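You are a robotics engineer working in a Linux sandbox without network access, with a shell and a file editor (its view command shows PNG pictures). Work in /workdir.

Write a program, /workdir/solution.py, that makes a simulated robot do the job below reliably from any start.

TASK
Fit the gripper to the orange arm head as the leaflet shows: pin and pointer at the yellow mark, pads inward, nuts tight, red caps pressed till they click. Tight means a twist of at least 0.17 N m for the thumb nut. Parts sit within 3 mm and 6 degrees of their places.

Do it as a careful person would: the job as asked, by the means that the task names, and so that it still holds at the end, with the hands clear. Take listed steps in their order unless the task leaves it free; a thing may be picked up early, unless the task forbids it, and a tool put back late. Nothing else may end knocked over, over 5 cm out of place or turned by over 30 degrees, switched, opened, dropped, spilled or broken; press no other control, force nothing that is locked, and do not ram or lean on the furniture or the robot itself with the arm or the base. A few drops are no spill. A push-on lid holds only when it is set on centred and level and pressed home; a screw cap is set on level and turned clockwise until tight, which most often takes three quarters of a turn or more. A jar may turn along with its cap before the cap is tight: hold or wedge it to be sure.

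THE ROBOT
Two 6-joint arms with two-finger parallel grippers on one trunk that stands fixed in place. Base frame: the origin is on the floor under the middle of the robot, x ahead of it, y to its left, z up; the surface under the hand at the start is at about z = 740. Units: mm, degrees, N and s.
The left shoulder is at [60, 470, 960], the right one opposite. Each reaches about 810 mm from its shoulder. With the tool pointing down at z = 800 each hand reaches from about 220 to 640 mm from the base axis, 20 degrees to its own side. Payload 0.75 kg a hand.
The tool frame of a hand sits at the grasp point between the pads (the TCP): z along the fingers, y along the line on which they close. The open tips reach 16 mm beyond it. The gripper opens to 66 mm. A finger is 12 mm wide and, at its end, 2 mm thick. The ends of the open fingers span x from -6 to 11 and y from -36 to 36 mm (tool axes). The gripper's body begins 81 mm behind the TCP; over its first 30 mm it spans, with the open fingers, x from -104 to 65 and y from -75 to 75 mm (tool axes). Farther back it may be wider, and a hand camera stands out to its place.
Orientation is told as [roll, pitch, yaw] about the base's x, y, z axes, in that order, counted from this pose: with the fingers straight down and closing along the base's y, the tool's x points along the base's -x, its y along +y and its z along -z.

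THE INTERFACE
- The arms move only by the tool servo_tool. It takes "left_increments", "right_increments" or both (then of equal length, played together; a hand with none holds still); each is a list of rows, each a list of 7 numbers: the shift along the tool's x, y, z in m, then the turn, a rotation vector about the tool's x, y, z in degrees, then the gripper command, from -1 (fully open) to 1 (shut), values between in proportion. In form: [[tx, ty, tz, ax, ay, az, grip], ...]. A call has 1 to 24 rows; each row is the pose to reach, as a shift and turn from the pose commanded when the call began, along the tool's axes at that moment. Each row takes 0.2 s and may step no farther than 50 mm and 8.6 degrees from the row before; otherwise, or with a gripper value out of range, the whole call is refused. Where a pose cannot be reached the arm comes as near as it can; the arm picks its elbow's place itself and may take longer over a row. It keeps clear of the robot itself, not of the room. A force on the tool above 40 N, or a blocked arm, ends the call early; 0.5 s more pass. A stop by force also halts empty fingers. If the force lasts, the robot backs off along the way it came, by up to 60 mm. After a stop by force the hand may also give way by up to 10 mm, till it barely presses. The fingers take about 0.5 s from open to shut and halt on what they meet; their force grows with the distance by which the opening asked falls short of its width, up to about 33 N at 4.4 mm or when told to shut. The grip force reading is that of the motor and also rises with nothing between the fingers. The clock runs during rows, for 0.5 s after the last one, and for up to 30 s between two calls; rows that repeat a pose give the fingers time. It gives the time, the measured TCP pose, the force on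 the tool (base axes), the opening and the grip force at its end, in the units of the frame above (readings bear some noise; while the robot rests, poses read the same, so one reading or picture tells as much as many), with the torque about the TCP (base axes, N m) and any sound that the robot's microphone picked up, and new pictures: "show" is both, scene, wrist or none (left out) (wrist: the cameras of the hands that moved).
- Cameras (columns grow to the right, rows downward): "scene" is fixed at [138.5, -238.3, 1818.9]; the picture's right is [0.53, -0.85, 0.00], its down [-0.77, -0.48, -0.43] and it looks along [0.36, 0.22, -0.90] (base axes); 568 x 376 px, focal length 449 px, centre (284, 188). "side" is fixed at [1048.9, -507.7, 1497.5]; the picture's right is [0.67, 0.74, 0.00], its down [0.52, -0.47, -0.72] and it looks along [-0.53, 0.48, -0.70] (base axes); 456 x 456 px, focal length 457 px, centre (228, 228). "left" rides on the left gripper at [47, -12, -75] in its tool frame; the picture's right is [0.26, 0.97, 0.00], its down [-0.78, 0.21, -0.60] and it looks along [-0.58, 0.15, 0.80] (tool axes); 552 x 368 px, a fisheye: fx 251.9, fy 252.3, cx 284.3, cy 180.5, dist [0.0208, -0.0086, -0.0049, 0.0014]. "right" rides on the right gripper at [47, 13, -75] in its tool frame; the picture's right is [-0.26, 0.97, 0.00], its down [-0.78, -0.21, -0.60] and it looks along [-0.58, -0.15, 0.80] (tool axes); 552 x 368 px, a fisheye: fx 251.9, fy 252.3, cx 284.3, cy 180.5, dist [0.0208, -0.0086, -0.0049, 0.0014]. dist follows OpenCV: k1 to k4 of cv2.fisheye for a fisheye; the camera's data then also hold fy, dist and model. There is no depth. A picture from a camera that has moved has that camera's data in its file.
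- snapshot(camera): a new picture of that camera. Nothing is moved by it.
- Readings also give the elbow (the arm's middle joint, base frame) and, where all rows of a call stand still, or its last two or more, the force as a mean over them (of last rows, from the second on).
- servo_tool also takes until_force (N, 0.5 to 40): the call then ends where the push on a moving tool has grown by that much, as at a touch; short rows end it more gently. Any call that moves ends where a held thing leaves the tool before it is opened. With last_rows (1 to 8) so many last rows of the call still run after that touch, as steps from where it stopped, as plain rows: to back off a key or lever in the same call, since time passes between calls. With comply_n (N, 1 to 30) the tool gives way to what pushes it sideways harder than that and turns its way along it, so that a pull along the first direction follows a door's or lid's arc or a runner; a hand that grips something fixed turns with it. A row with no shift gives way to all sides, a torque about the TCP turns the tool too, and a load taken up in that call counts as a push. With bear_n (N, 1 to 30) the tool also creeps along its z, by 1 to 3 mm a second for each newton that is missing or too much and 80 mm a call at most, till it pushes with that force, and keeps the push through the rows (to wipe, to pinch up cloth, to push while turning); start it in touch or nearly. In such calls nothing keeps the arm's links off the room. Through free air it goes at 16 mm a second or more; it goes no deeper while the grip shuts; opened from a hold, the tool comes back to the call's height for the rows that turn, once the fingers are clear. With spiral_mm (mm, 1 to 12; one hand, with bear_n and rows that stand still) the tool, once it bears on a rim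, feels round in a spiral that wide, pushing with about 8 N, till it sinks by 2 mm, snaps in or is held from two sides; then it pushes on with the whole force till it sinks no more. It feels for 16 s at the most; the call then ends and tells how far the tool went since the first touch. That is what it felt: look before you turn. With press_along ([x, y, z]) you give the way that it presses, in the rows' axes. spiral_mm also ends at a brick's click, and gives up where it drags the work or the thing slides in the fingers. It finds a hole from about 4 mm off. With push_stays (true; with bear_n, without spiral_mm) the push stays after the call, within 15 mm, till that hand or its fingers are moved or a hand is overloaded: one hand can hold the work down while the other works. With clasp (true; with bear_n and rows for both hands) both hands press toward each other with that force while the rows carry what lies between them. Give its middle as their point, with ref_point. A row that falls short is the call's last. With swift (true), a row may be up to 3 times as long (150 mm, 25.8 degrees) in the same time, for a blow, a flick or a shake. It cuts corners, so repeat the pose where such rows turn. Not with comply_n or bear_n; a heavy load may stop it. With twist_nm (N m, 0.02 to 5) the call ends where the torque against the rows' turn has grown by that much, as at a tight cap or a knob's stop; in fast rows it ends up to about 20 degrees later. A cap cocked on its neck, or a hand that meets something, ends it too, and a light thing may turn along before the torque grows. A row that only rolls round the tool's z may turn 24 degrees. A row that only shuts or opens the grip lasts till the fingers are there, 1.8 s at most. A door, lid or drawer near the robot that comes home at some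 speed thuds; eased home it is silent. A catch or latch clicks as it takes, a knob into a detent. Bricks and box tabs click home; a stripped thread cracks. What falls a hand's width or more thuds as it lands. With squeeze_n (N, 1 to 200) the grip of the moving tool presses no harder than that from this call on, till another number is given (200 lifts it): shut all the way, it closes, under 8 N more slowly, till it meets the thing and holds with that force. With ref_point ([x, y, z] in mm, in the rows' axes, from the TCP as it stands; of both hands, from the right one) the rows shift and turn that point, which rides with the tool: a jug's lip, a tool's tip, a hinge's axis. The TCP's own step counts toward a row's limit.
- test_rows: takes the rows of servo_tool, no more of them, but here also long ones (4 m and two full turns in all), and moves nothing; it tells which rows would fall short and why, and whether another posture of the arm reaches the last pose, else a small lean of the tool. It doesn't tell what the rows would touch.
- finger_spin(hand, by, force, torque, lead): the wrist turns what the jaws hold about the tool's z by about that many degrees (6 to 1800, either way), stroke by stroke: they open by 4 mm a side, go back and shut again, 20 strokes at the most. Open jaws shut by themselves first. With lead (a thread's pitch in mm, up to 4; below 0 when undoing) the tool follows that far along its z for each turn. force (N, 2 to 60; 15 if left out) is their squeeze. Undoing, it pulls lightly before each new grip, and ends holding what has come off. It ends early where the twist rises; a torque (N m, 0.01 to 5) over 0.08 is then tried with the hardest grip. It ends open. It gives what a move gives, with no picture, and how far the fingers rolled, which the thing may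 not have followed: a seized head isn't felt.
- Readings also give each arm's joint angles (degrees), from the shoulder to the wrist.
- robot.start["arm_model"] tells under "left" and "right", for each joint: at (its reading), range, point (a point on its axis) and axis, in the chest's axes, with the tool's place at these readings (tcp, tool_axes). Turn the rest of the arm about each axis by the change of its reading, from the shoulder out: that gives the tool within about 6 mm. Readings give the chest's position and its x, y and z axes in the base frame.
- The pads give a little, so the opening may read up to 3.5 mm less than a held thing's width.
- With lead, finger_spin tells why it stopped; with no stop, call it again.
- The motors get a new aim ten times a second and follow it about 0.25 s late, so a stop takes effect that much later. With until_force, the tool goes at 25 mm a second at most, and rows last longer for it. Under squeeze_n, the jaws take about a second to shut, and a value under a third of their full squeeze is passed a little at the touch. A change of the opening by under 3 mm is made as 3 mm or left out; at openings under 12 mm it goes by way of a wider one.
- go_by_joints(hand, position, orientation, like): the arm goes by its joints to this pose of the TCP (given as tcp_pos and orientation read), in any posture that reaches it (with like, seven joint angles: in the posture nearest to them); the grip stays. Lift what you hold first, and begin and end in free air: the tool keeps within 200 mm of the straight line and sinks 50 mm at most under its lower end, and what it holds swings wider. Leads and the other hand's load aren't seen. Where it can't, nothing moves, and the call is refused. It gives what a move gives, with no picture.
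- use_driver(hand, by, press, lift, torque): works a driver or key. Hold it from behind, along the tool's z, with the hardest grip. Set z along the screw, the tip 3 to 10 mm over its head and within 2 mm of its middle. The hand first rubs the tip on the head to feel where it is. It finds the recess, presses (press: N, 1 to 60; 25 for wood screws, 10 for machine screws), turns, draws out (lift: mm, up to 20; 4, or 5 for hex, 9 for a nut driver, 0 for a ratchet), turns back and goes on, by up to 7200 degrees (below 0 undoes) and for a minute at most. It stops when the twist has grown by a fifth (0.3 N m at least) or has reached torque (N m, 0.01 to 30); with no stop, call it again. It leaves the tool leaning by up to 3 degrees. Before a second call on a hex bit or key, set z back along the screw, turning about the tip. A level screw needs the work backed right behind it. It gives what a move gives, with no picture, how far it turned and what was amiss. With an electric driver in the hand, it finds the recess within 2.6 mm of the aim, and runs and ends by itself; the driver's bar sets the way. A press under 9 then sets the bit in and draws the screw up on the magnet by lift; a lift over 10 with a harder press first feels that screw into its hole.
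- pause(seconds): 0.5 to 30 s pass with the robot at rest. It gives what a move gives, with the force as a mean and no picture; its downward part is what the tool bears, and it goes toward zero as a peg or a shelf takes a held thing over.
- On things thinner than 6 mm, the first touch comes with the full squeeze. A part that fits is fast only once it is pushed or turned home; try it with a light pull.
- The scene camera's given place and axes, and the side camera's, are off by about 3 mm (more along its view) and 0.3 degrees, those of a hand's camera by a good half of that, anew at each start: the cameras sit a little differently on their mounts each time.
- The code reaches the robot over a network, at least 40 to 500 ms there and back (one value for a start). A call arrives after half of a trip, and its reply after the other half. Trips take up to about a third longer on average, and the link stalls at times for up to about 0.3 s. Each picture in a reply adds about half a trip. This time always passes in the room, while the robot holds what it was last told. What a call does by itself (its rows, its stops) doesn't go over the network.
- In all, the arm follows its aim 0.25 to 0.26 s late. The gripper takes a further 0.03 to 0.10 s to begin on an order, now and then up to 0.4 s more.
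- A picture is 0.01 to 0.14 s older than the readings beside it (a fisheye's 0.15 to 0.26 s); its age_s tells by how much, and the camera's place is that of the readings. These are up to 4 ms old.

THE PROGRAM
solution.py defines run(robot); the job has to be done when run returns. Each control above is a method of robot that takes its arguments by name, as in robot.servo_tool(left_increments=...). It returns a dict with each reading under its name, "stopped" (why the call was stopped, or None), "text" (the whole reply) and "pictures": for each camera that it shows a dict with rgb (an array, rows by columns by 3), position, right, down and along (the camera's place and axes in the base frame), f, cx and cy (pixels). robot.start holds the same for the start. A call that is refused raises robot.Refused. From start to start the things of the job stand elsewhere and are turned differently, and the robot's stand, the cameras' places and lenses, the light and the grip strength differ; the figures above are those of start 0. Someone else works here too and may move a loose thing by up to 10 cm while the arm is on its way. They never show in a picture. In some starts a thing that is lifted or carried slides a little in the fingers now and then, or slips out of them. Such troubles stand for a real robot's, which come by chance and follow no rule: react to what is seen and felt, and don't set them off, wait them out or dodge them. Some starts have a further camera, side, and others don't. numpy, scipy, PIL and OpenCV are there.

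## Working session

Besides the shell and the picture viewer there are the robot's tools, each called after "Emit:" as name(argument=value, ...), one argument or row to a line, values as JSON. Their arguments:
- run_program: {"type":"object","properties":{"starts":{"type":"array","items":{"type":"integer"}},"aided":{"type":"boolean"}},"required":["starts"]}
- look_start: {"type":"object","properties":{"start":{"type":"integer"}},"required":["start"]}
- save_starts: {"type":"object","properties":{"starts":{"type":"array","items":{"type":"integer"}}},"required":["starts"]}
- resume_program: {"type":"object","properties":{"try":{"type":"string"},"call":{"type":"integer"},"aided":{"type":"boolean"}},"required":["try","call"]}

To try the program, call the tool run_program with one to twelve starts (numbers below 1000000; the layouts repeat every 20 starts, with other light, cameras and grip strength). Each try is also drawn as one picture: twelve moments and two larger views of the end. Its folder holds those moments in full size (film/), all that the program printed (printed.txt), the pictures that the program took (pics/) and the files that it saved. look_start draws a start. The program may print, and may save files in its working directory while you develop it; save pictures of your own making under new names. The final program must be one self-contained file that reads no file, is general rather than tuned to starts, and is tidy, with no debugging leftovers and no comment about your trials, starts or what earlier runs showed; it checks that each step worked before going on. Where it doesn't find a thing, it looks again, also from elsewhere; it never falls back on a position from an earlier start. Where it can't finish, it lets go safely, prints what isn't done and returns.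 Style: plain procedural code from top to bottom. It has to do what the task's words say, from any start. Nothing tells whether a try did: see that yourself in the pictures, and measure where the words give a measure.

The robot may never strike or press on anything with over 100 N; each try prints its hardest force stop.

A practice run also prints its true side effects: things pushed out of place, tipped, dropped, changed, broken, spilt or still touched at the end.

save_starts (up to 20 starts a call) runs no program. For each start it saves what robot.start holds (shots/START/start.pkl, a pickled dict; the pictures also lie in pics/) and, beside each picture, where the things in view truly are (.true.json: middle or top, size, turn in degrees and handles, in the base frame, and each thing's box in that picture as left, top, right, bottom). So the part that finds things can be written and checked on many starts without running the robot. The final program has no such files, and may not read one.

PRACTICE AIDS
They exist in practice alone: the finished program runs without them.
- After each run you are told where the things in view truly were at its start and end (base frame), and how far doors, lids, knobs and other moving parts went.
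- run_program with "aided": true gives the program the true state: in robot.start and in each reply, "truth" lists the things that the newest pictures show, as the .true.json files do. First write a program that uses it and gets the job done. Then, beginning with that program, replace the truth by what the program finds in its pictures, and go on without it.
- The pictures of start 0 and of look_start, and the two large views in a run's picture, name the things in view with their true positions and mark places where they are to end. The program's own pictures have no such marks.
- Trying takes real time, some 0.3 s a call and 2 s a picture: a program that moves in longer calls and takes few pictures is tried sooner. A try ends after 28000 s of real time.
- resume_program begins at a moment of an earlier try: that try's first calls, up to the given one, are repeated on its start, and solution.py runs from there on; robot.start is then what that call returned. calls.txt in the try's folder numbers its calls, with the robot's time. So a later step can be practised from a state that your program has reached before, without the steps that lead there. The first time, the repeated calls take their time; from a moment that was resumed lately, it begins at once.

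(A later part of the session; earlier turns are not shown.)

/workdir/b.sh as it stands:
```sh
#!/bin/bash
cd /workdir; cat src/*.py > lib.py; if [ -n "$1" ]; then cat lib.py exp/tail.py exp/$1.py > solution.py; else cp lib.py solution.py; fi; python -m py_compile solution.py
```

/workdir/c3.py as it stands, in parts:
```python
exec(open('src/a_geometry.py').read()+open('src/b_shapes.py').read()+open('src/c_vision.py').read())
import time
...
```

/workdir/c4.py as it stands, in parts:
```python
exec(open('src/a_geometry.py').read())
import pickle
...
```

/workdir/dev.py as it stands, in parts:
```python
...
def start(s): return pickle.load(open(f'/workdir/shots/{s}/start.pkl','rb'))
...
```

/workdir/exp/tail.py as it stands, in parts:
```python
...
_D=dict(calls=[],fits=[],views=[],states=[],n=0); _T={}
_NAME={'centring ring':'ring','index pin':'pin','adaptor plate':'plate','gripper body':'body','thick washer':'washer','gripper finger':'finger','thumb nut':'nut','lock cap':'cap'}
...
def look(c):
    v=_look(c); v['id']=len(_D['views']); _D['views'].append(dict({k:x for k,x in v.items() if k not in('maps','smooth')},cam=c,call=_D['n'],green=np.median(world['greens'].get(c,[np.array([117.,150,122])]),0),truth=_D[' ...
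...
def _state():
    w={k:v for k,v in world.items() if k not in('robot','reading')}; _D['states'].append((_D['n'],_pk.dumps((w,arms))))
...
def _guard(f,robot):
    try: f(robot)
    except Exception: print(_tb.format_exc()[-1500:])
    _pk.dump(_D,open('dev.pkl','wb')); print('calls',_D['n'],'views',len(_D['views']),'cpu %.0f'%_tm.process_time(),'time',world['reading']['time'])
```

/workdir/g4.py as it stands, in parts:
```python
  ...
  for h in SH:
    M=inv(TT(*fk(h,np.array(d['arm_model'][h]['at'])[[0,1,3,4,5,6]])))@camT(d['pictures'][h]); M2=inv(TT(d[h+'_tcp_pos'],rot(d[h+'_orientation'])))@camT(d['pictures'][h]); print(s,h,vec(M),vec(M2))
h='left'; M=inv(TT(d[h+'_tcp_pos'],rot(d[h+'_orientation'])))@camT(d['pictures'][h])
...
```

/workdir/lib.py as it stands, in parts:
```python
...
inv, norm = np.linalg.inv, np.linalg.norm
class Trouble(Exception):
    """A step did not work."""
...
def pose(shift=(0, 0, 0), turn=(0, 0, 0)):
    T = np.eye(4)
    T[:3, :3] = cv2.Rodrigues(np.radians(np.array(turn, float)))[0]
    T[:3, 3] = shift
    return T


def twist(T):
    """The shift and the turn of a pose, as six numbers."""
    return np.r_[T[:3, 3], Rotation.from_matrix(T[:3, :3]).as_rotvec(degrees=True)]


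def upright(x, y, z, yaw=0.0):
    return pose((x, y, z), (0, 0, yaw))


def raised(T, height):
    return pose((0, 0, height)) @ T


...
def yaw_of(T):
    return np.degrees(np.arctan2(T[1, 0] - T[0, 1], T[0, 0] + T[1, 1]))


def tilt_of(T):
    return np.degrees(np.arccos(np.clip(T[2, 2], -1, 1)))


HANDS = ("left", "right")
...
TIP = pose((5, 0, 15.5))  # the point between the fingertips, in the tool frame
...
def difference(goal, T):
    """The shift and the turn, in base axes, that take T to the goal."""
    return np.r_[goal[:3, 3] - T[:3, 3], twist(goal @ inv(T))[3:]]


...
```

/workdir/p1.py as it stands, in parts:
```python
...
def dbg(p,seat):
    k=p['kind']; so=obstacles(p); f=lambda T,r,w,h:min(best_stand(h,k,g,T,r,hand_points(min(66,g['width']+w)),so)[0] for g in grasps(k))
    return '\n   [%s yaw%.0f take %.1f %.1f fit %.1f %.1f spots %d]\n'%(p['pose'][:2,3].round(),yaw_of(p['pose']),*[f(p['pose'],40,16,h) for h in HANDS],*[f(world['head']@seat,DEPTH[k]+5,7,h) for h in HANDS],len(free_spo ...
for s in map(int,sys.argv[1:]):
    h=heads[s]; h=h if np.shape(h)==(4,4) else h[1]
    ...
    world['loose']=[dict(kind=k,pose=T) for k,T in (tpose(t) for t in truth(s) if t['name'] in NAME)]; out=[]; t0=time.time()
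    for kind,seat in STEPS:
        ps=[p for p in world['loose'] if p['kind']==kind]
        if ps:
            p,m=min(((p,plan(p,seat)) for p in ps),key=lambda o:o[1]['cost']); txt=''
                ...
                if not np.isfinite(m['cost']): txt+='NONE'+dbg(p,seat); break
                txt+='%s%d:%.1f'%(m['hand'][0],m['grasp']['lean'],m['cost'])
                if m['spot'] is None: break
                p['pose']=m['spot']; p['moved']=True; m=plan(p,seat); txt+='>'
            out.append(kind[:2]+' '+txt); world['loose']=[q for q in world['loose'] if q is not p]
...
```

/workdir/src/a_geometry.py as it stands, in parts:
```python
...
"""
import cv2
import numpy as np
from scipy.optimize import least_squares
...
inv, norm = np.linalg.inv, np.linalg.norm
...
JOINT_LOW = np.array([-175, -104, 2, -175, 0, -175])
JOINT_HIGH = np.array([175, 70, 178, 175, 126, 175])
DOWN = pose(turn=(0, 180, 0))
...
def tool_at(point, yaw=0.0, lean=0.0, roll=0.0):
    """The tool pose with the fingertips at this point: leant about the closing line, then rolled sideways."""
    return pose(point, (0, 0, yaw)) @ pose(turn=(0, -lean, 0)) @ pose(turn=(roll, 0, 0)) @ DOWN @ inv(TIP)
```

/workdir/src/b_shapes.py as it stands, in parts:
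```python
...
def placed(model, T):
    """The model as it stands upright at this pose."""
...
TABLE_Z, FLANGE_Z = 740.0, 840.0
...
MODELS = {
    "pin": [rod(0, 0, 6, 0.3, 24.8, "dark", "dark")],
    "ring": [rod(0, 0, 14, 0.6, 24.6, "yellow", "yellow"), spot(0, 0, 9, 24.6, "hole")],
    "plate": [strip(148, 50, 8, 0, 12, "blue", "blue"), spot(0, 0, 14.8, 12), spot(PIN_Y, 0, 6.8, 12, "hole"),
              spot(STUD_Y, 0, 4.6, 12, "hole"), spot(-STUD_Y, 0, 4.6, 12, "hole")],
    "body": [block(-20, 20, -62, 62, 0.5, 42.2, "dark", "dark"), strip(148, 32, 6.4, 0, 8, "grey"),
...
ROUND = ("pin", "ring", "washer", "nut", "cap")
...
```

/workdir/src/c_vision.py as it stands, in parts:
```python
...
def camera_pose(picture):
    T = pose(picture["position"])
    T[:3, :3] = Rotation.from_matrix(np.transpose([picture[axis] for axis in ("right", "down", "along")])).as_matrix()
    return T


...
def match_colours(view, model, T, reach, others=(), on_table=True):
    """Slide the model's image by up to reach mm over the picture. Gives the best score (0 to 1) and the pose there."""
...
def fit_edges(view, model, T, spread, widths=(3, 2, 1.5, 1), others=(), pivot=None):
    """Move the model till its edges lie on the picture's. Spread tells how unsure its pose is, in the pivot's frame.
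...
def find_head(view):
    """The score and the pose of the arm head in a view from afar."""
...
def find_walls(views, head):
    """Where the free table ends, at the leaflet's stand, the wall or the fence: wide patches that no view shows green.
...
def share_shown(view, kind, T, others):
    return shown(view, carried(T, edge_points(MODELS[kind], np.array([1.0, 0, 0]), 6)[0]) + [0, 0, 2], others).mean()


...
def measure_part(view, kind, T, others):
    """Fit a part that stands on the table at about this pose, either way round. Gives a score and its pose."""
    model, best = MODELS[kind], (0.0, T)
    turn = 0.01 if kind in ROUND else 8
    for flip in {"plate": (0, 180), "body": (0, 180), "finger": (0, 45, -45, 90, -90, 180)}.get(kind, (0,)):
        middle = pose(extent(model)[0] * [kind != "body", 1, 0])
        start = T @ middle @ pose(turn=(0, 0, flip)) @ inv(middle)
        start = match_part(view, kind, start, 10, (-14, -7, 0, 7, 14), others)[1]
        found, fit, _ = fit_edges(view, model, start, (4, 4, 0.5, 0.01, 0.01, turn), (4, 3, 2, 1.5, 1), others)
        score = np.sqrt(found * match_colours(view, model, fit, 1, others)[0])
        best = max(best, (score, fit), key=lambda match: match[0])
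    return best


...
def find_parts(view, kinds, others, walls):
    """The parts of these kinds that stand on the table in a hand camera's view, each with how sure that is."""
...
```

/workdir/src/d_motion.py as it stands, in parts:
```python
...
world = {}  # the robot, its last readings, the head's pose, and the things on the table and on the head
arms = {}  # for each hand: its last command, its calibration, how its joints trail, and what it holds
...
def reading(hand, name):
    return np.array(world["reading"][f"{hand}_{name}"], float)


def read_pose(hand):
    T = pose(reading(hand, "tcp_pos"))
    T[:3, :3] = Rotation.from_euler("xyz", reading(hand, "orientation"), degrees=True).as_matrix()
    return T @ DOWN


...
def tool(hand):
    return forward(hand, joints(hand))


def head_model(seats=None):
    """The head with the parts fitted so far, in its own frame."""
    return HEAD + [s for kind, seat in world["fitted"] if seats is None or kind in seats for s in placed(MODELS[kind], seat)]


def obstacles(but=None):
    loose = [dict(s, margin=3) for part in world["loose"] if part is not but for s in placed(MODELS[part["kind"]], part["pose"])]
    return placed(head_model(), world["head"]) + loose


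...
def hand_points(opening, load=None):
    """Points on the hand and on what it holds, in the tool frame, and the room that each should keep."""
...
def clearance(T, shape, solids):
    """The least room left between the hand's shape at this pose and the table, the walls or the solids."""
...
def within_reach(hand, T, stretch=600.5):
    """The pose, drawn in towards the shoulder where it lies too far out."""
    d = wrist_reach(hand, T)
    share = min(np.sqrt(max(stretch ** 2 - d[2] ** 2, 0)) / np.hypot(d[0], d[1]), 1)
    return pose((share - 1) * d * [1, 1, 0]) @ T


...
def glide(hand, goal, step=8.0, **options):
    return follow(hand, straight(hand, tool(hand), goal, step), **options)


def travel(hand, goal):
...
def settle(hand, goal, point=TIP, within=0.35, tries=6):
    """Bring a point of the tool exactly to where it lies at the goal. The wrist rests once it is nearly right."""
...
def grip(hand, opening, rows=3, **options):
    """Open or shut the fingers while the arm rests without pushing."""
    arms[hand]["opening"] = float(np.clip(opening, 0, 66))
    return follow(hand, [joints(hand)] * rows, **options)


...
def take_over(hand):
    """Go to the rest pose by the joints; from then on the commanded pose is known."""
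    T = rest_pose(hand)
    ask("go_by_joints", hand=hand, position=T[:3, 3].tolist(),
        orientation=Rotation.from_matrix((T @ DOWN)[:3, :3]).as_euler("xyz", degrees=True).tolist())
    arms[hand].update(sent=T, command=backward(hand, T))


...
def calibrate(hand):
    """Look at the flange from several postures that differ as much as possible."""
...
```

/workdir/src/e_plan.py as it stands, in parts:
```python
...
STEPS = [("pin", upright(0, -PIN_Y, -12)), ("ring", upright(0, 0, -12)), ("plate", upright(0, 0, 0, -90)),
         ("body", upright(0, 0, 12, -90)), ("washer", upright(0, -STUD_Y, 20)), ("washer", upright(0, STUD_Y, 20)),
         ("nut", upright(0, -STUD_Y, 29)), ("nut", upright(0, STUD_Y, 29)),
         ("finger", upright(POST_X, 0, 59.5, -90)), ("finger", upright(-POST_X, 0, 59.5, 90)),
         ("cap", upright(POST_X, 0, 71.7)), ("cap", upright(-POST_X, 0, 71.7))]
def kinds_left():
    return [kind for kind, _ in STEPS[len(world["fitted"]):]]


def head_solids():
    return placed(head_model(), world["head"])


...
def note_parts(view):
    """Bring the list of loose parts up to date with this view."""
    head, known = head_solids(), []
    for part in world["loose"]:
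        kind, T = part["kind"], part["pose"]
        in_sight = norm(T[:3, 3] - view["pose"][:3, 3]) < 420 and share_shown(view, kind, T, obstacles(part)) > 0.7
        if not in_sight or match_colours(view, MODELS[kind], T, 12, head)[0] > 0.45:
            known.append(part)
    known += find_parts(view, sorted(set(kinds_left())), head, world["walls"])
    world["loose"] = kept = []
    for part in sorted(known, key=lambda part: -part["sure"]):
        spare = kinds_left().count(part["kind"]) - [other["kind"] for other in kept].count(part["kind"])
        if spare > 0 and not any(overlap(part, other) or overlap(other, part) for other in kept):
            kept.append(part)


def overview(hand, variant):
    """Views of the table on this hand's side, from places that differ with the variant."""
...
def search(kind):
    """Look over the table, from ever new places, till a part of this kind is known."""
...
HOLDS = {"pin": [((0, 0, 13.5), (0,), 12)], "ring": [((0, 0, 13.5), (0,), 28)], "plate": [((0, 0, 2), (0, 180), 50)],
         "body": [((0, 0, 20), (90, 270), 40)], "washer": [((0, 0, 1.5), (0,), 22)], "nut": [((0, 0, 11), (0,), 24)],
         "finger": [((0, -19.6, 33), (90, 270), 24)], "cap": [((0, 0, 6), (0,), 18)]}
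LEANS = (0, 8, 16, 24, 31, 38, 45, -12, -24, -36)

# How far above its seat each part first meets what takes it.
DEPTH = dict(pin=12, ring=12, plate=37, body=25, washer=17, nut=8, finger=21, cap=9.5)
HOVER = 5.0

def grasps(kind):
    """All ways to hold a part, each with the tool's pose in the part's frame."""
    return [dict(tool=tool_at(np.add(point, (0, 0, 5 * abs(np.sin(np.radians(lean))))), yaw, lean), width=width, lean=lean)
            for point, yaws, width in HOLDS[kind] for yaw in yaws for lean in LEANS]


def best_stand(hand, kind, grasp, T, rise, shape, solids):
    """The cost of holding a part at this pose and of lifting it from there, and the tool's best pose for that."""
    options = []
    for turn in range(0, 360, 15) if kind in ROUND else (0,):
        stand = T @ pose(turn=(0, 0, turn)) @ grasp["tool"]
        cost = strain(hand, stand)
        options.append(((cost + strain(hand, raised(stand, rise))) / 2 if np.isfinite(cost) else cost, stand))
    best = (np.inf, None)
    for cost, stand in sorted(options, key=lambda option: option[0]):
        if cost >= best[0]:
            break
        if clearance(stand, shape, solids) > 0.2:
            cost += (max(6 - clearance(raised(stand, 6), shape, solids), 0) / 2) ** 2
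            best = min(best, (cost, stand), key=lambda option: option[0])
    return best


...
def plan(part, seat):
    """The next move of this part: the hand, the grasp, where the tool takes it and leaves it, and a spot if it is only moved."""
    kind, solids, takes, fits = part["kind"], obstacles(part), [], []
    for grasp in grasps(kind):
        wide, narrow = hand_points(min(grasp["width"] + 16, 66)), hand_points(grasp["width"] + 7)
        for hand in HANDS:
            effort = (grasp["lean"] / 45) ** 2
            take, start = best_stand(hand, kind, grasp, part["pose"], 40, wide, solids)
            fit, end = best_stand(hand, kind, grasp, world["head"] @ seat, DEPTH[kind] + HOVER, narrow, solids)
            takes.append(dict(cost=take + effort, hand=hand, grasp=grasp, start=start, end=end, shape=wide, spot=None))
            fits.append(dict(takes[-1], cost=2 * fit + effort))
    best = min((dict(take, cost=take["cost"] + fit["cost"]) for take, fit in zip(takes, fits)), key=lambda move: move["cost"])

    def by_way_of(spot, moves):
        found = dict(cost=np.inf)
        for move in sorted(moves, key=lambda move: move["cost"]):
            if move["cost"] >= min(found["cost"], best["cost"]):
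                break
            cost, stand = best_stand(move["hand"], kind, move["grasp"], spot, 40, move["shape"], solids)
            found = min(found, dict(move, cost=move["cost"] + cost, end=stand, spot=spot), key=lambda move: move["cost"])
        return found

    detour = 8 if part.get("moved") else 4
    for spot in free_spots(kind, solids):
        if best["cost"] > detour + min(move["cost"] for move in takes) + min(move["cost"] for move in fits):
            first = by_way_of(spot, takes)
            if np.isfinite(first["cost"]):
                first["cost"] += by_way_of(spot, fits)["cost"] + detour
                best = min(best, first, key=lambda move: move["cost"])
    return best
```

```bash
cd /workdir; python - <<'EOF'
s=open('src/e_plan.py').read()
s=s.replace('''"finger": [((0, -19.6, 33), (90, 270), 24)]''','''"finger": [((0, -19.6, 33), (90, 270), 24), ((0, -21.6, 35), (0, 180), 12.7)]''')
old=s[s.index("def grasps(kind):"):s.index("def best_stand")]
new='''def grasps(kind):
    """All ways to hold a part, each with the tool's pose in the part's frame."""
    ways = []
    for point, yaws, width in HOLDS[kind]:
        for yaw, lean, roll in itertools.product(yaws, LEANS, ROLLS.get(kind, (0,))):
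            sine = abs(np.sin(np.radians([lean, roll])))
            ways.append(dict(tool=tool_at(np.add(point, (0, 0, 5 * sine[0] + 0.4 * width * sine[1])), yaw, lean, roll),
                             width=width / np.cos(np.radians(roll)), lean=lean, roll=roll, effort=(lean / 45) ** 2 + abs(roll) / 5))
    return ways


'''
s=s.replace(old,new)
s=s.replace("-12, -24, -36)\n","-12, -24, -36)\nROLLS = {\"body\": (0, -9, 9, -17, 17, -24, 24), \"cap\": (0, -10, 10, -18, 18, -25, 25)}\n")
s=s.replace('''            effort = (grasp["lean"] / 45) ** 2\n''','').replace('take + effort','take + grasp["effort"]').replace('fit + effort','fit + grasp["effort"]')
s=s.replace('''hand_points(grasp["width"] + 7)\n''','''hand_points(grasp["width"] + 7)\n        narrow = [np.concatenate(both) for both in zip(narrow, hand_points(grasp["width"] - 3))]\n''')
open('src/e_plan.py','w').write(s)
s=open('src/a_geometry.py').read().replace("import cv2\n","import itertools\n\nimport cv2\n"); open('src/a_geometry.py','w').write(s)
s=open('p1.py').read()
s=s.replace("    return '\\n   [","    bl=[(q['kind'],q['pose'][:2,3].round()) for q in world['loose'] if q is not p and norm(q['pose'][:2,3]-p['pose'][:2,3])<130]\n    return str(bl)+'\\n   [").replace("'%s%d:%.1f'%(m['hand'][0],m['grasp']['lean'],","'%s%d%s:%.1f'%(m['hand'][0],m['grasp']['lean'],'/%d'%m['grasp']['roll'] if m['grasp']['roll'] else '',")
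open('p1.py','w').write(s)
EOF
./b.sh; python p1.py $(seq 0 19) | sed 's/pi .* bo/bo/'
```

```text
0 [490.  20.] bo l31:6.6>l31:2.0 | wa r16:0.7 | wa r0:4.3>l16:0.4 | nu r16:0.6 | nu r38:3.2 | fi r0:6.5>l45:3.3 | fi r16:5.6>l31:1.8 | ca r0:18.1>l8/-25:19.1 | ca r31:2.5 10s
1 [490.  20.] bo l-24:6.4>l31:2.1 | wa r16:0.5 | wa l16:0.4 | nu r16:0.6 | nu r38:3.2 | fi l38:3.3 | fi r31:4.9 | ca r0:18.1>l8/-25:19.1 | ca r38:3.0 9s
2 [490.  20.] bo NONE[]
   [[736. 329.] yaw173 take inf inf fit 0.0 0.0 spots 84]
 | wa r16:0.5 | wa r0:4.3>l16:0.4 | nu r16:0.6 | nu r38:3.3 | fi r45:5.0 | fi r38:2.7 | ca r16:18.4>l8/-25:19.2 | ca r31:2.3 8s
3 [440.  70.] bo l8:0.9 | wa l16:0.5 | wa l8:0.2 | nu r24:0.8 | nu r0:4.0>l0:0.0 | fi r45:4.5 | fi r31:4.9>l8:0.2 | ca r0:10.1>l0/-10:8.8 | ca r31:2.5 11s
4 [490.  20.] bo l16:5.9>l31:2.0 | wa r16:0.7 | wa l8:0.7 | nu r16:0.6 | nu r38:3.1 | fi r0:6.3>l45:3.3 | fi r8:5.3>l31:1.6 | ca r0:18.1>l8/-25:19.1 | ca r31:2.3 10s
5 [440.  70.] bo l-36/9:7.2>l8:0.3 | wa l16:0.4 | wa r0:4.1>l0:0.1 | nu l16:0.5 | nu r0:4.0>l0:0.0 | fi l24:1.1 | fi r38:2.8 | ca r0:10.1>l0/-10:8.8 | ca r31:2.6 12s
6 [490.  20.] bo l24:6.3>l31:2.0 | wa r16:0.6 | wa r-36:5.8>l16:0.4 | nu r16:0.6 | nu l24:0.6 | fi r45:5.1 | fi r38:3.3 | ca r0:18.1>l8/-25:19.1 | ca r45/-10:9.7 9s
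7 [490. -30.] bo l45:4.8 | wa r8:0.3 | wa r-12:4.6>l24:0.8 | nu r8:0.2 | nu r31:1.6 | fi r-36:2.6 | fi r24:2.3 | ca r0:17.3>r8/25:18.3 | ca r16:2.1 9s
8 [490.  20.] bo l31:1.7 | wa r16:0.5 | wa l38:2.7 | nu r16:0.6 | nu r38:3.2 | fi r45:5.1 | fi l24:3.0 | ca r0:18.1>l8/-25:19.1 | ca r31:2.4 8s
9 [490.  20.] bo l24/-9:4.7 | wa r16:0.7 | wa r-12:4.3>l16:0.4 | nu r16:0.7 | nu r38:3.2 | fi r8:6.5>l45:3.3 | fi r45:4.2 | ca r8:18.2>l8/-25:19.1 | ca r31:2.2 9s
10 [490.  20.] bo NONE[]
   [[698. 218.] yaw168 take inf inf fit 0.0 0.0 spots 84]
 | wa r16:1.0 | wa r-12:4.3>l16:0.4 | nu r16:0.6 | nu r38:3.2 | fi r0:6.1>l45:3.1 | fi r38:3.1 | ca r0:18.1>l8/-25:19.1 | ca r31:2.5 10s
11 [490. 120.] bo l8:0.3 | wa r38:2.2 | wa r0:4.1>l0:0.1 | nu l31:1.1 | nu r0:4.0>l0:0.0 | fi l24:1.2 | fi NONE[('cap', array([ 613., -110.]))]
   [[660. -48.] yaw-80 take inf inf fit 0.1 inf spots 84]
 | ca r0:11.3>l0/-18:10.9 | ca r45:6.4 10s
12 [490.  70.] bo l16:0.6 | wa l24:1.4 | wa r0:4.2>l8:0.2 | nu l24:0.7 | nu r0:4.0>l8:0.1 | fi l31:1.8 | fi r0:4.7>l16:0.8 | ca r0:14.3>l0/-25:15.3 | ca r38:2.9 10s
13 [540. -30.] bo l16:6.7>r-36:2.9 | wa r16:1.0 | wa NONE[('cap', array([ 692., -283.]))]
   [[ 717. -223.] yaw172 take inf inf fit 0.0 inf spots 7]
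 | nu r24:0.9 | nu r38:2.6 | fi r45:6.3 | fi r8:6.1>r-36:2.6 | ca NONE[]
   [[ 549. -253.] yaw2 take inf 0.0 fit inf 5.5 spots 7]
 | ca r31:2.2 7s
14 [490.  70.] bo l16:0.6 | wa r31:1.2 | wa r0:4.2>l8:0.2 | nu l31:1.1 | nu r24:4.6>l8:0.1 | fi r0:4.9>l31:1.3 | fi r8:4.6>l16:0.8 | ca r16:14.4>l0/-25:15.3 | ca r38:2.9 11s
15 [490.  20.] bo l0/-9:7.9>l-36:2.2 | wa r16:0.8 | wa r0:4.3>l16:0.4 | nu r16:0.7 | nu r38:3.2 | fi r45:5.3 | fi r8:5.4>l31:1.7 | ca r8:18.2>l8/-25:19.1 | ca r31:2.4 10s
16 [440.  70.] bo l8:0.2 | wa l16:0.4 | wa l8:0.2 | nu r24:0.8 | nu l-36:2.4 | fi r45:4.4 | fi r38:2.6 | ca r16:10.4>l0/-10:8.7 | ca r31:2.4 11s
17 [490.  20.] bo NONE[]
   [[714. 282.] yaw147 take inf inf fit 0.0 0.0 spots 48]
 | wa r16:0.5 | wa l8:0.6 | nu r16:0.7 | nu l24:0.8 | fi r45:5.2 | fi r-36:2.6 | ca r0:18.1>l8/-25:19.1 | ca r31:2.6 6s
18 [540. -80.] bo l-36/-9:8.3>r24:1.3 | wa r16:0.4 | wa r31:5.3 | nu r16:0.3 | nu r31:1.5 | fi r-36:2.4 | fi r31:1.9 | ca r0:18.8>r8/25:19.9 | ca r16:2.0 6s
19 [490.  20.] bo l31:2.2 | wa r16:0.6 | wa r0:4.3>l16:0.4 | nu r16:0.7 | nu r38:3.2 | fi r45:6.2 | fi r24:5.8>l31:1.9 | ca r0:18.1>l8/-25:19.1 | ca r31:2.4 7s
```

```bash
cd /workdir; python - <<'EOF'
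from dev import start
m=start(0)['arm_model']['left']
print({k:(v if k!='joints' else [(j['at'],j['range']) for j in v]) for k,v in m.items()} if isinstance(m,dict) else m)
s=open('src/e_plan.py').read()
s=s.replace('''"body": [((0, 0, 20), (90, 270), 40)], ''','''"body": [((0, 0, 20), (90, 270), 40), ((29, 0, 1.5), (0, 180), 32), ((-29, 0, 1.5), (0, 180), 32)],\n         ''')
s=s.replace('''ROLLS = {"body": (0, -9, 9, -17, 17, -24, 24), "cap"''','''ROLLS = {"finger": (0, -8, 8), "cap"''')
s=s.replace("38, 45, -12","38, 44, 50, -12").replace("effort=(lean / 45) ** 2 + abs(roll) / 5","effort=(lean / 45) ** 2 + abs(roll) / 5 + abs(point[0]) / 10")
open('src/e_plan.py','w').write(s)
s=open('src/a_geometry.py').read().replace("JOINT_HIGH = np.array([175, 70,","JOINT_HIGH = np.array([175, 75,"); open('src/a_geometry.py','w').write(s)
EOF
./b.sh; python p1.py $(seq 0 19) | sed 's/pi .* bo/bo/; s/ | ca .*//'
```

```text
{'at': [51.51, 15.16, 0.0, 70.92, 0.01, 95.16, 51.39], 'range': [[-175.0, 175.0], [-104.0, 70.0], [0.0, 0.0], [2.0, 178.0], [-175.0, 175.0], [-105.0, 126.0], [-175.0, 175.0]], 'point': [[60.0, 470.0, -48.0], [60.0, 470.0, 0.0], [60.0, 470.0, 0.0], [144.6, 363.6, 274.0], [268.8, 207.4, 287.7], [330.9, 129.3, 294.5], [329.4, 131.1, 189.8]], 'axis': [[0.0, 0.0, -1.0], [0.7827, 0.6224, 0.0], [0.0, 0.0, 0.0], [0.7827, 0.6224, 0.0], [-0.6209, 0.7809, -0.0683], [0.7827, 0.6223, -0.0002], [0.0137, -0.0169, 0.9998]], 'slides': [False, False, False, False, False, False, False], 'tcp': [328.2, 132.7, 94.8], 'tool_axes': [[-0.9999, 0.0012, 0.0129], [0.0014, 0.9999, 0.0169], [-0.0129, 0.0169, -0.9998]]}
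0 [490.  20.] bo l31:6.6>l31:2.0 | wa r16:0.7 | wa r0:4.3>l16:0.4 | nu r16:0.6 | nu r38:3.2 | fi r50:6.0 | fi r16:5.6>l31:1.8
1 [490.  20.] bo l-24:6.4>l31:2.1 | wa r16:0.5 | wa l16:0.4 | nu r16:0.6 | nu r38:3.2 | fi l38:3.3 | fi r44:4.5
2 [490.  20.] bo l24:9.3>l31:1.8 | wa r16:0.5 | wa r0:4.3>l16:0.4 | nu r16:0.6 | nu r38:3.3 | fi r50:4.6 | fi r38:2.7
3 [440.  70.] bo l8:0.9 | wa l16:0.5 | wa l8:0.2 | nu r24:0.8 | nu r0:4.0>l0:0.0 | fi r50:4.3 | fi r31:4.9>l8:0.2
4 [490.  20.] bo l16:5.9>l31:2.0 | wa r16:0.7 | wa l8:0.7 | nu r16:0.6 | nu r38:3.1 | fi r50:6.2 | fi r8:5.3>l31:1.6
5 [440.  70.] bo l44:6.7>l8:0.3 | wa l16:0.4 | wa l-36:2.7 | nu l16:0.5 | nu r0:4.0>l0:0.0 | fi l24:1.1 | fi r38:2.8
6 [490.  20.] bo l24:6.3>l31:2.0 | wa r16:0.6 | wa r31:5.3>l16:0.4 | nu r16:0.6 | nu l24:0.6 | fi r50:4.6 | fi r38:3.3
7 [490. -30.] bo l44:4.8 | wa r8:0.3 | wa r-12:4.6>l24:0.8 | nu r8:0.2 | nu r31:1.6 | fi r-36:2.6 | fi r24:2.3
8 [490.  20.] bo l31:1.7 | wa r16:0.5 | wa l31:1.5 | nu r16:0.6 | nu r38:3.2 | fi l-36:3.9 | fi r38:2.9
9 [490.  20.] bo l31:2.8 | wa r16:0.7 | wa r-12:4.3>l16:0.4 | nu r16:0.7 | nu r38:3.2 | fi r8:6.5>l44:3.2 | fi r44:4.1
10 [490.  20.] bo l24:9.1>l31:1.8 | wa r16:1.0 | wa r-12:4.3>l16:0.4 | nu r16:0.6 | nu l38:2.7 | fi r44:5.4 | fi r-36:2.5
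11 [490. 120.] bo l8:0.3 | wa r38:2.2 | wa r0:4.1>l0:0.1 | nu l31:1.1 | nu r0:4.0>l0:0.0 | fi l24:1.2 | fi r50:7.0>l8:0.2
12 [490.  70.] bo l16:0.6 | wa l24:1.4 | wa r0:4.2>l8:0.2 | nu l24:0.7 | nu r0:4.0>l8:0.1 | fi l31:1.8 | fi r50:4.3
13 [540. -30.] bo l16:6.7>r-36:2.9 | wa r16:1.0 | wa r38:6.6>l31:1.2 | nu r24:0.9 | nu r38:2.6 | fi r50:6.5 | fi r8:6.1>r-36:2.6
   [[ 549. -253.] yaw2 take inf 0.0 fit inf 5.2 spots 7]

14 [490.  70.] bo l16:0.6 | wa r31:1.2 | wa r0:4.2>l8:0.2 | nu l31:1.1 | nu l-36:2.8 | fi r0:4.9>l31:1.3 | fi r8:4.6>l16:0.8
15 [490.  20.] bo l8:8.5>l31:2.0 | wa r16:0.8 | wa r0:4.3>l16:0.4 | nu r16:0.7 | nu r38:3.2 | fi r50:4.9 | fi r8:5.4>l31:1.7
16 [440.  70.] bo l8:0.2 | wa l16:0.4 | wa l8:0.2 | nu r24:0.8 | nu l31:1.7 | fi r50:4.1 | fi r38:2.6
17 [490.  20.] bo l-24:9.4>l31:2.0 | wa r16:0.5 | wa l8:0.6 | nu r16:0.7 | nu l24:0.8 | fi r50:4.7 | fi r-36:2.6
18 [540. -80.] bo l-36:7.2>r24:1.3 | wa r16:0.4 | wa r31:5.3 | nu r16:0.3 | nu r31:1.5 | fi r-36:2.4 | fi r31:1.9
19 [490.  20.] bo l31:2.2 | wa r16:0.6 | wa r0:4.3>l16:0.4 | nu r16:0.7 | nu r38:3.2 | fi r50:5.7 | fi r24:5.8>l31:1.9
```

```bash
cd /workdir; python - <<'EOF'
s=open('src/c_vision.py').read()
s=s.replace('''start = T @ middle @ pose(turn=(0, 0, flip)) @ inv(middle)''','''start = upright(*T[:2, 3], TABLE_Z, yaw_of(T)) @ middle @ pose(turn=(0, 0, flip)) @ inv(middle)''')
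s=s.replace("(4, 4, 0.5, 0.01, 0.01, turn)","(4, 4, 0.6, 0.01, 0.01, turn)")
open('src/c_vision.py','w').write(s)
s=open('src/e_plan.py').read()
old=s[s.index("    head, known = head_solids(), []"):s.index('''    world["loose"] = kept''')]
new='''    head = head_solids()
    known = [dict(part, fresh=True) for part in find_parts(view, sorted(set(kinds_left())), head, world["walls"])]
    for part in world["loose"]:
        kind, T = part["kind"], part["pose"]
        if norm(T[:3, 3] - view["pose"][:3, 3]) > 420 or share_shown(view, kind, T, obstacles(part)) < 0.7:
            known.append(dict(part, fresh=False))
        elif match_colours(view, MODELS[kind], T, 12, head)[0] > 0.45:
            known.append(dict(part, fresh=True, sure=0.92 * part["sure"]))
'''
s=s.replace(old,new)
s=s.replace('''    detour = 8 if part.get("moved") else 4\n''','''    detour = 4 + 4 * world["detours"]\n''')
open('src/e_plan.py','w').write(s)
s=open('p1.py').read().replace("p['moved']=True;","world['detours']+=1;").replace("    for kind,seat in STEPS:\n","    for kind,seat in STEPS:\n        world['detours']=0\n"); open('p1.py','w').write(s)
EOF
cat > src/f_job.py <<'EOF'
# ---------------------------------------------------------------- taking a part

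def choose(kind, seat):
    """The part of this kind that is easiest to fit, freshly seen from close by, and its next move."""
    for part in world["loose"]:
        part["fresh"] = False
    for _ in range(6):
        search(kind)
        options = [(part, plan(part, seat)) for part in world["loose"] if part["kind"] == kind]
        part, move = min(options, key=lambda option: option[1]["cost"] - 1.5 * option[0]["fresh"] - 5 * option[0]["sure"])
        if not np.isfinite(move["cost"]):
            raise Trouble(f"no hand can take and fit the {kind}")
        hand, stand = move["hand"], move["start"]
        if part["fresh"] and norm(tool(hand)[:3, 3] - part["pose"][:3, 3]) < 220:
            return part, move
        aim = stand @ pose((-12, 0, -min(95 / -stand[2, 2], 120)))
        while clearance(within_reach(hand, aim, 597), hand_points(66), obstacles()) < 15:
            aim = raised(aim, 10)
        travel(hand, within_reach(hand, aim, 597))
        grip(hand, 66, 2)
        note_parts(look(hand))
    raise Trouble(f"the {kind} was not seen from close by")


def measure_load(hand, view):
    """Measure where the held part sits between the fingers."""
    load = arms[hand]["load"]
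    model, T, pivot = MODELS[load["kind"]], view["tool"] @ load["pose"], view["tool"] @ TIP
    found, T, _ = fit_edges(view, model, T, (1.5, 0.5, 1.5, 1, 3, 1), (4, 3, 2, 1.5, 1, 1), pivot=pivot)
    load["pose"] = inv(view["tool"]) @ T
    return found


def take(part, move):
    """Measure the part from just above, grip it and lift it."""
    hand, grasp, kind = move["hand"], move["grasp"], part["kind"]
    part["pose"] = move["start"] @ inv(grasp["tool"])
    grip(hand, min(max(grasp["width"] + 16, 32), 66), 1)
    travel(hand, raised(move["start"], 26))
    settle(hand, raised(move["start"], 26), within=1.0, tries=2)
    score, T = measure_part(look(hand), kind, part["pose"], obstacles(part))
    change = twist(inv(part["pose"]) @ T)
    if score < 0.55 or norm(change[:3]) > 14 or abs(change[5]) > 15:
        part["sure"] = 0.3
        raise Trouble(f"the {kind} is not where it was seen")
    part["pose"], stand = T, T @ grasp["tool"]
    settle(hand, raised(stand, 22), within=0.6, tries=3)
    grip(hand, min(grasp["width"] + 16, 66), 1)
    glide(hand, stand, 4, learn=False)
    if (tool(hand) - stand)[2, 3] > 3:
        glide(hand, raised(stand, 30))
        raise Trouble(f"the fingers did not get down to the {kind}")
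    settle(hand, stand, within=0.5, tries=2)
    slip = (inv(stand) @ tool(hand))[:3, 3] * [1, 0, 1]
    grip(hand, 0, 4)
    world["loose"] = [other for other in world["loose"] if other is not part]
    arms[hand]["load"] = dict(kind=kind, pose=inv(grasp["tool"] @ pose(slip)), width=grasp["width"])
    glide(hand, raised(stand, 30), 6)
    measure_load(hand, look(hand))


# ---------------------------------------------------------------- fitting a part

def measure_head(view, seat, others=()):
    """The head's pose as this view shows it, surest near this seat."""
    head = world["head"]
    found, T, _ = fit_edges(view, head_model(), head, (2, 2, 1.5, 0.4, 0.4, 0.5), (6, 4, 3, 2, 1.5, 1), others, head @ seat)
    return T


def align(hand, seat):
    """Hold the part just above its seat, by sight. Gives the seat's pose as seen from there."""
    load = arms[hand]["load"]
    place, height = world["head"] @ seat, DEPTH[load["kind"]] + HOVER
    travel(hand, raised(place, height + 2) @ inv(load["pose"]))
    for _ in range(4):
        settle(hand, raised(place, height) @ inv(load["pose"]), load["pose"])
        view = look(hand)
        measure_load(hand, view)
        held = view["tool"] @ load["pose"]
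        place = measure_head(view, seat, placed(MODELS[load["kind"]], held)) @ seat
        if load["kind"] in ROUND:
            load["pose"] = load["pose"] @ pose(turn=(0, 0, yaw_of(inv(held) @ place)))
        miss = twist(inv(raised(place, height)) @ view["tool"] @ load["pose"])
        if norm(miss[:2]) < 1 and norm(miss[3:]) < 1:
            break
    settle(hand, raised(place, height - 2) @ inv(load["pose"]), load["pose"], 0.25)
    return place


def lower(hand, place, height):
    """Take the held part straight down to this height above its place. Gives the height that it has got to."""
    held = arms[hand]["load"]["pose"]
    glide(hand, place @ pose((0, 0, height)) @ inv(held), 2.0, learn=False)
    return (inv(place) @ tool(hand) @ held)[2, 3]


def insert(hand, place, depth):
    """Lower the held part into its place; where it lands on a rim, try a little to the side."""
    nudges = [r * np.array([np.cos(a), np.sin(a), 0]) for r, a in zip(0.55 * np.sqrt(np.arange(1, 30)) + 0.3, 2.4 * np.arange(29))]
    held, centre, height = arms[hand]["load"]["pose"], place, depth
    while height > 0.5:
        aim = max(height - 4.5, -1.5)
        reached = lower(hand, place, aim)
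        if reached < max(aim + 2, 1.5):
            height = aim
        elif nudges:
            place, height = centre @ pose(nudges.pop(0)), reached
            settle(hand, place @ pose((0, 0, reached + 1.5)) @ inv(held), held, 0.3, 2)
        else:
            raise Trouble("the part does not go in")


def let_go(hand):
    """Open the fingers a little and draw them back."""
    width = arms[hand]["load"]["width"]
    grip(hand, 0, 1)
    grip(hand, width + 7, 3)
    arms[hand]["load"] = None
    glide(hand, raised(tool(hand) @ pose((0, 0, -40)), 8), 6)


def inspect(hand, kind, seat):
    """How well the part shows at its seat, and how far from it."""
    grip(hand, 66, 2)
    view = look(hand)
    head = measure_head(view, seat, placed(MODELS[kind], world["head"] @ seat))
    found, T, _ = fit_edges(view, MODELS[kind], head @ seat, (1, 1, 4, 2, 2, 2), (6, 4, 3, 2, 1.5, 1), placed(head_model(), head))
    return found, twist(inv(head @ seat) @ T)


def fit_part(kind, seat):
    world["detours"] = 0
    while True:
        part, move = choose(kind, seat)
        hand = move["hand"]
        take(part, move)
        place = move["end"] @ inv(move["grasp"]["tool"])
        if move["spot"] is None:
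            break
        travel(hand, raised(place, 12) @ inv(arms[hand]["load"]["pose"]))
        lower(hand, place, -1.5)
        let_go(hand)
        world["loose"].append(dict(kind=kind, pose=place, sure=0.7))
        world["detours"] += 1
    insert(hand, align(hand, inv(world["head"]) @ place), DEPTH[kind])
    let_go(hand)
    inspect(hand, kind, seat)
    world["fitted"].append((kind, seat))


# ---------------------------------------------------------------- the job

def begin(robot):
    world.update(robot=robot, reading=robot.start, greens={}, fitted=[], loose=[], walls=[], sightings=[], searches=1)
    for hand in HANDS:
        mount = inv(read_pose(hand)) @ camera_pose(robot.start["pictures"][hand])
        arms[hand] = {"given mount": mount, "mount": mount, "offsets": np.zeros(6), "load": None, "opening": 66.0,
                      "sag": np.array([0, -1.0, -0.6, 0, 0, 0]), "play": np.array([0.3, 0.6, 0.5, 0.2, 0.2, 0.3])}
    for hand in HANDS:
        take_over(hand)
    views = [look("scene")]
    score, head = find_head(views[0])
    world.update(head=head, calibration=np.r_[head[:3, 3], yaw_of(head), np.zeros(24)])
    world["first guess"] = world["calibration"].copy()
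    for hand in HANDS:
        calibrate(hand)
        views += overview(hand, 0)
    world["walls"] = find_walls(views, head_solids())
    for view in views[1:]:
        note_parts(view)
EOF
cat >> exp/tail.py <<'EOF'

def _f(x):
    if isinstance(x,np.ndarray) and x.shape==(4,4): return '<%.1f %.1f %.1f y%.1f t%.1f>'%(*x[:3,3],yaw_of(x),tilt_of(x))
    if isinstance(x,(tuple,list)): return ' '.join(map(_f,x))
    if isinstance(x,np.ndarray): return str(np.round(x,1))
    return '%.2f'%x if isinstance(x,float) else str(x)[:40]
def _trace(name,fmt):
    f=globals()[name]
    def g(*a,**k):
        r=f(*a,**k); print(' %d'%_D['n'],name,fmt(r,*a)); return r
    globals()[name]=g
def _hl(h):
    L=arms[h]['load']; return _f(twist(inv(TIP)@L['pose']@L.get('g',np.eye(4))@TIP))+' w%.1f'%reading(h,'grip_width')
def _cmp():
    tr={}
    for c in _D['calls']:
        for t in c[2].get('truth') or []:
            if t['name'] in _NAME: tr[(_NAME[t['name']],round(t['centre'][0]/9),round(t['centre'][1]/9))]=t
    out=[]
    for p in world['loose']:
        c=(p['pose']@pose({'body':(6,0,0),'finger':(0,-8,0)}.get(p['kind'],(0,0,0))))[:2,3]
        d=min([norm(np.array(t['centre'][:2])-c) for k,t in tr.items() if k[0]==p['kind']]+[999]); out.append('%s %.2f/%.0f'%(p['kind'][:2],p['sure'],d))
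    print('map',len(out),*out)
_trace('choose',lambda r,*a:'%s %s %s lean%d roll%d cost%.1f %s'%(a[0],_f(r[0]['pose']),r[1]['hand'],r[1]['grasp']['lean'],r[1]['grasp']['roll'],r[1]['cost'],'RELAY'+_f(r[1]['spot']) if r[1]['spot'] is not None else ''))
_ml=measure_load
def measure_load(h,v):
    a=arms[h]['load']['pose']; r=_ml(h,v); print(' %d load v%d f%.2f'%(_D['n'],v['id'],r),_f(twist(inv(TIP)@arms[h]['load']['pose']@inv(a)@TIP)),'w%.1f'%reading(h,'grip_width')); return r
_trace('measure_head',lambda r,v,seat,*a:'f%.2f '%_D['fits'][-1][4][0]+_f(difference(r@seat,world['head']@seat)))
_trace('lower',lambda r,h,p,z:'%.1f -> %.1f xy%s'%(z,r,_f((inv(p)@tool(h)@arms[h]['load']['pose'])[:2,3])))
_trace('inspect',lambda r,*a:_f(r))
EOF
cat > exp/t3.py <<'EOF'
def _main(robot):
    begin(robot); _cmp(); _state()
    for kind,seat in STEPS[:6]:
        fit_part(kind,seat); _state()
def run(robot): _guard(_main,robot)
EOF
./b.sh t3
```

```text
(no output)
```

Emit:
run_program(
  starts=[0],
  aided=true,
)

```text
start 0: the program ran to its end; ended at 635 s after 354 calls; force stops 0; side effects: head gripper on the floor; picture: runs/009_start0/film.png
truly, at the start (base frame, mm): centring ring middle [383.0, 213.0, 752.0], turned -4.0 degrees; index pin middle [349.0, 80.0, 752.0], turned 15.0 degrees; adaptor plate middle [497.0, 274.0, 746.0], turned 117.0 degrees; gripper body middle [695.0, 284.0, 774.0], turned 88.0 degrees; thick washer middle [403.0, -392.0, 744.0], turned 147.0 degrees; gripper finger middle [316.0, -68.0, 767.0], turned 42.0 degrees; thick washer middle [476.0, -186.0, 744.0], turned 58.0 degrees; gripper finger middle [657.0, -334.0, 767.0], turned 176.0 degrees; thumb nut middle [532.0, -152.0, 752.0], turned 5.0 degrees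; lock cap middle [569.0, -275.0, 748.0], turned 131.0 degrees; thumb nut middle [484.0, -257.0, 752.0], turned -85.0 degrees; lock cap middle [461.0, -388.0, 748.0], turned -167.0 degrees
truly, at the end (base frame, mm): centring ring middle [490.0, 20.0, 839.0], turned 57.0 degrees; index pin middle [490.0, -15.0, 838.0], turned 75.0 degrees; adaptor plate middle [490.0, 20.0, 846.0], turned -90.0 degrees; gripper body middle [-82.0, 419.0, 25.0], turned 110.0 degrees; thick washer middle [403.0, -392.0, 744.0], turned 147.0 degrees; gripper finger middle [316.0, -68.0, 767.0], turned 42.0 degrees; thick washer middle [476.0, -186.0, 744.0], turned 58.0 degrees; gripper finger middle [657.0, -334.0, 767.0], turned 176.0 degrees; thumb nut middle [532.0, -152.0, 752.0], turned 5.0 degrees; lock cap middle [569.0, -275.0, 748.0], turned 131.0 degrees; thumb nut middle [484.0, -257.0, 752.0], turned -85.0 degrees; lock cap middle [461.0, -388.0, 748.0], turned -167.0 degrees; leaflet middle [810.0, -285.0, 873.0], turned -97.0 degrees
2 xy[ 0.3 -0.6]
 145 measure_head f0.84 [0.6 0.1 0.3 0.3 0.1 0.1]
 145 inspect 0.93 [-0.4  0.  -2.7  0.2  0.3 -0. ]
 148 choose plate <497.1 270.4 740.6 y116.6 t0.0> left lean-24 roll0 cost1.8 
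 163 load v29 f0.86 [ 0.3 -1.6  0.6  0.4  0.7  0.2] w49.5
 173 load v30 f0.89 [-0.2 -0.   0.1  0.3 -0.   0.2] w49.5
 173 measure_head f0.88 [-0.3  2.5  2.3  0.   0.  -0. ]
 176 load v31 f0.88 [ 0.   0.   0.   0.1 -0.   0. ] w49.5
 176 measure_head f0.97 [ 1.1  1.9 -0.1  0.  -0.  -0. ]
 183 load v32 f0.88 [ 0.   0.  -0.   0.2  0.1  0.1] w49.5
 183 measure_head f0.87 [-0.3  2.   1.8  0.   0.1 -0. ]
 185 load v33 f0.87 [ 0.  0. -0.  0.  0.  0.] w49.5
 185 measure_head f0.98 [ 0.3  1.7 -0.4  0.  -0.  -0. ]
 192 lower 32.5 -> 37.4 xy[2.  1.5]
 195 lower 32.9 -> 37.7 xy[0.3 1.3]
 198 lower 33.2 -> 34.4 xy[0.4 1.3]
 199 lower 28.7 -> 32.5 xy[0.7 1.2]
 202 lower 28.0 -> 31.6 xy[-0.9  1.7]
 205 lower 27.1 -> 28.9 xy[-1.2  0.8]
 206 lower 22.6 -> 25.6 xy[-1.   0.3]
 209 lower 21.1 -> 25.2 xy[1.6 2. ]
 212 lower 20.7 -> 25.8 xy[-1.3  2. ]
 215 lower 21.3 -> 19.8 xy[-1.1  0.1]
 216 lower 16.8 -> 19.6 xy[ 0.2 -0.3]
 219 lower 15.1 -> 17.1 xy[-0.1  2.3]
 222 lower 12.6 -> 13.6 xy[-2.2  0.4]
 223 lower 8.1 -> 9.7 xy[-2.2  0.3]
 224 lower 3.6 -> 7.9 xy[-2.1  0.6]
 227 lower 3.4 -> 4.6 xy[ 0.4 -0. ]
 228 lower -1.1 -> 3.7 xy[1.3 1.3]
 231 lower -0.8 -> 2.1 xy[-1.6  3. ]
 234 lower -1.5 -> 2.4 xy[-0.9 -0.6]
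 237 lower -1.5 -> 3.6 xy[0.2 2.4]
 240 lower -0.9 -> 1.3 xy[-2.9  1.4]
 245 measure_head f0.82 [ 1.2  1.7 -0.5  0.6  0.3 -0. ]
 245 inspect 0.86 [-0.5 -0.5 -0.8  0.2 -0.6 -0. ]
 248 choose body <695.9 274.1 740.3 y88.3 t0.0> left lean31 roll0 cost6.7 RELAY<250.0 90.0 740.0 y120.0 t0.0>
 263 load v37 f0.70 [ 0.8 -1.5 -0.4  0.1  0.5  0.5] w41.8
 267 lower -1.5 -> 13.2 xy[-3.9  3.4]
   [heard] 269 heard: thud, thud
Traceback (most recent call last):
  File "solution.py", line 1246, in _guard
    try: f(robot)
         ~^^^^^^^
  File "solution.py", line 1282, in _main
    fit_part(kind,seat); _state()
    ~~~~~~~~^^^^^^^^^^^
  File "solution.py", line 1175, in fit_part
    part, move = choose(kind, seat)
                 ~~~~~~^^^^^^^^^^^^
  File "solution.py", line 1258, in g
    r=f(*a,**k); print(' %d'%_D['n'],name,fmt(r,*a)); return r
  File "solution.py", line 1048, in choose
    search(kind)
    ~~~~~~^^^^^^
  File "solution.py", line 949, in search
    raise Trouble(f"the {kind} was not found")
<run_path>.Trouble: the body was not found

calls 354 views 63 cpu 153 time 634.8
```

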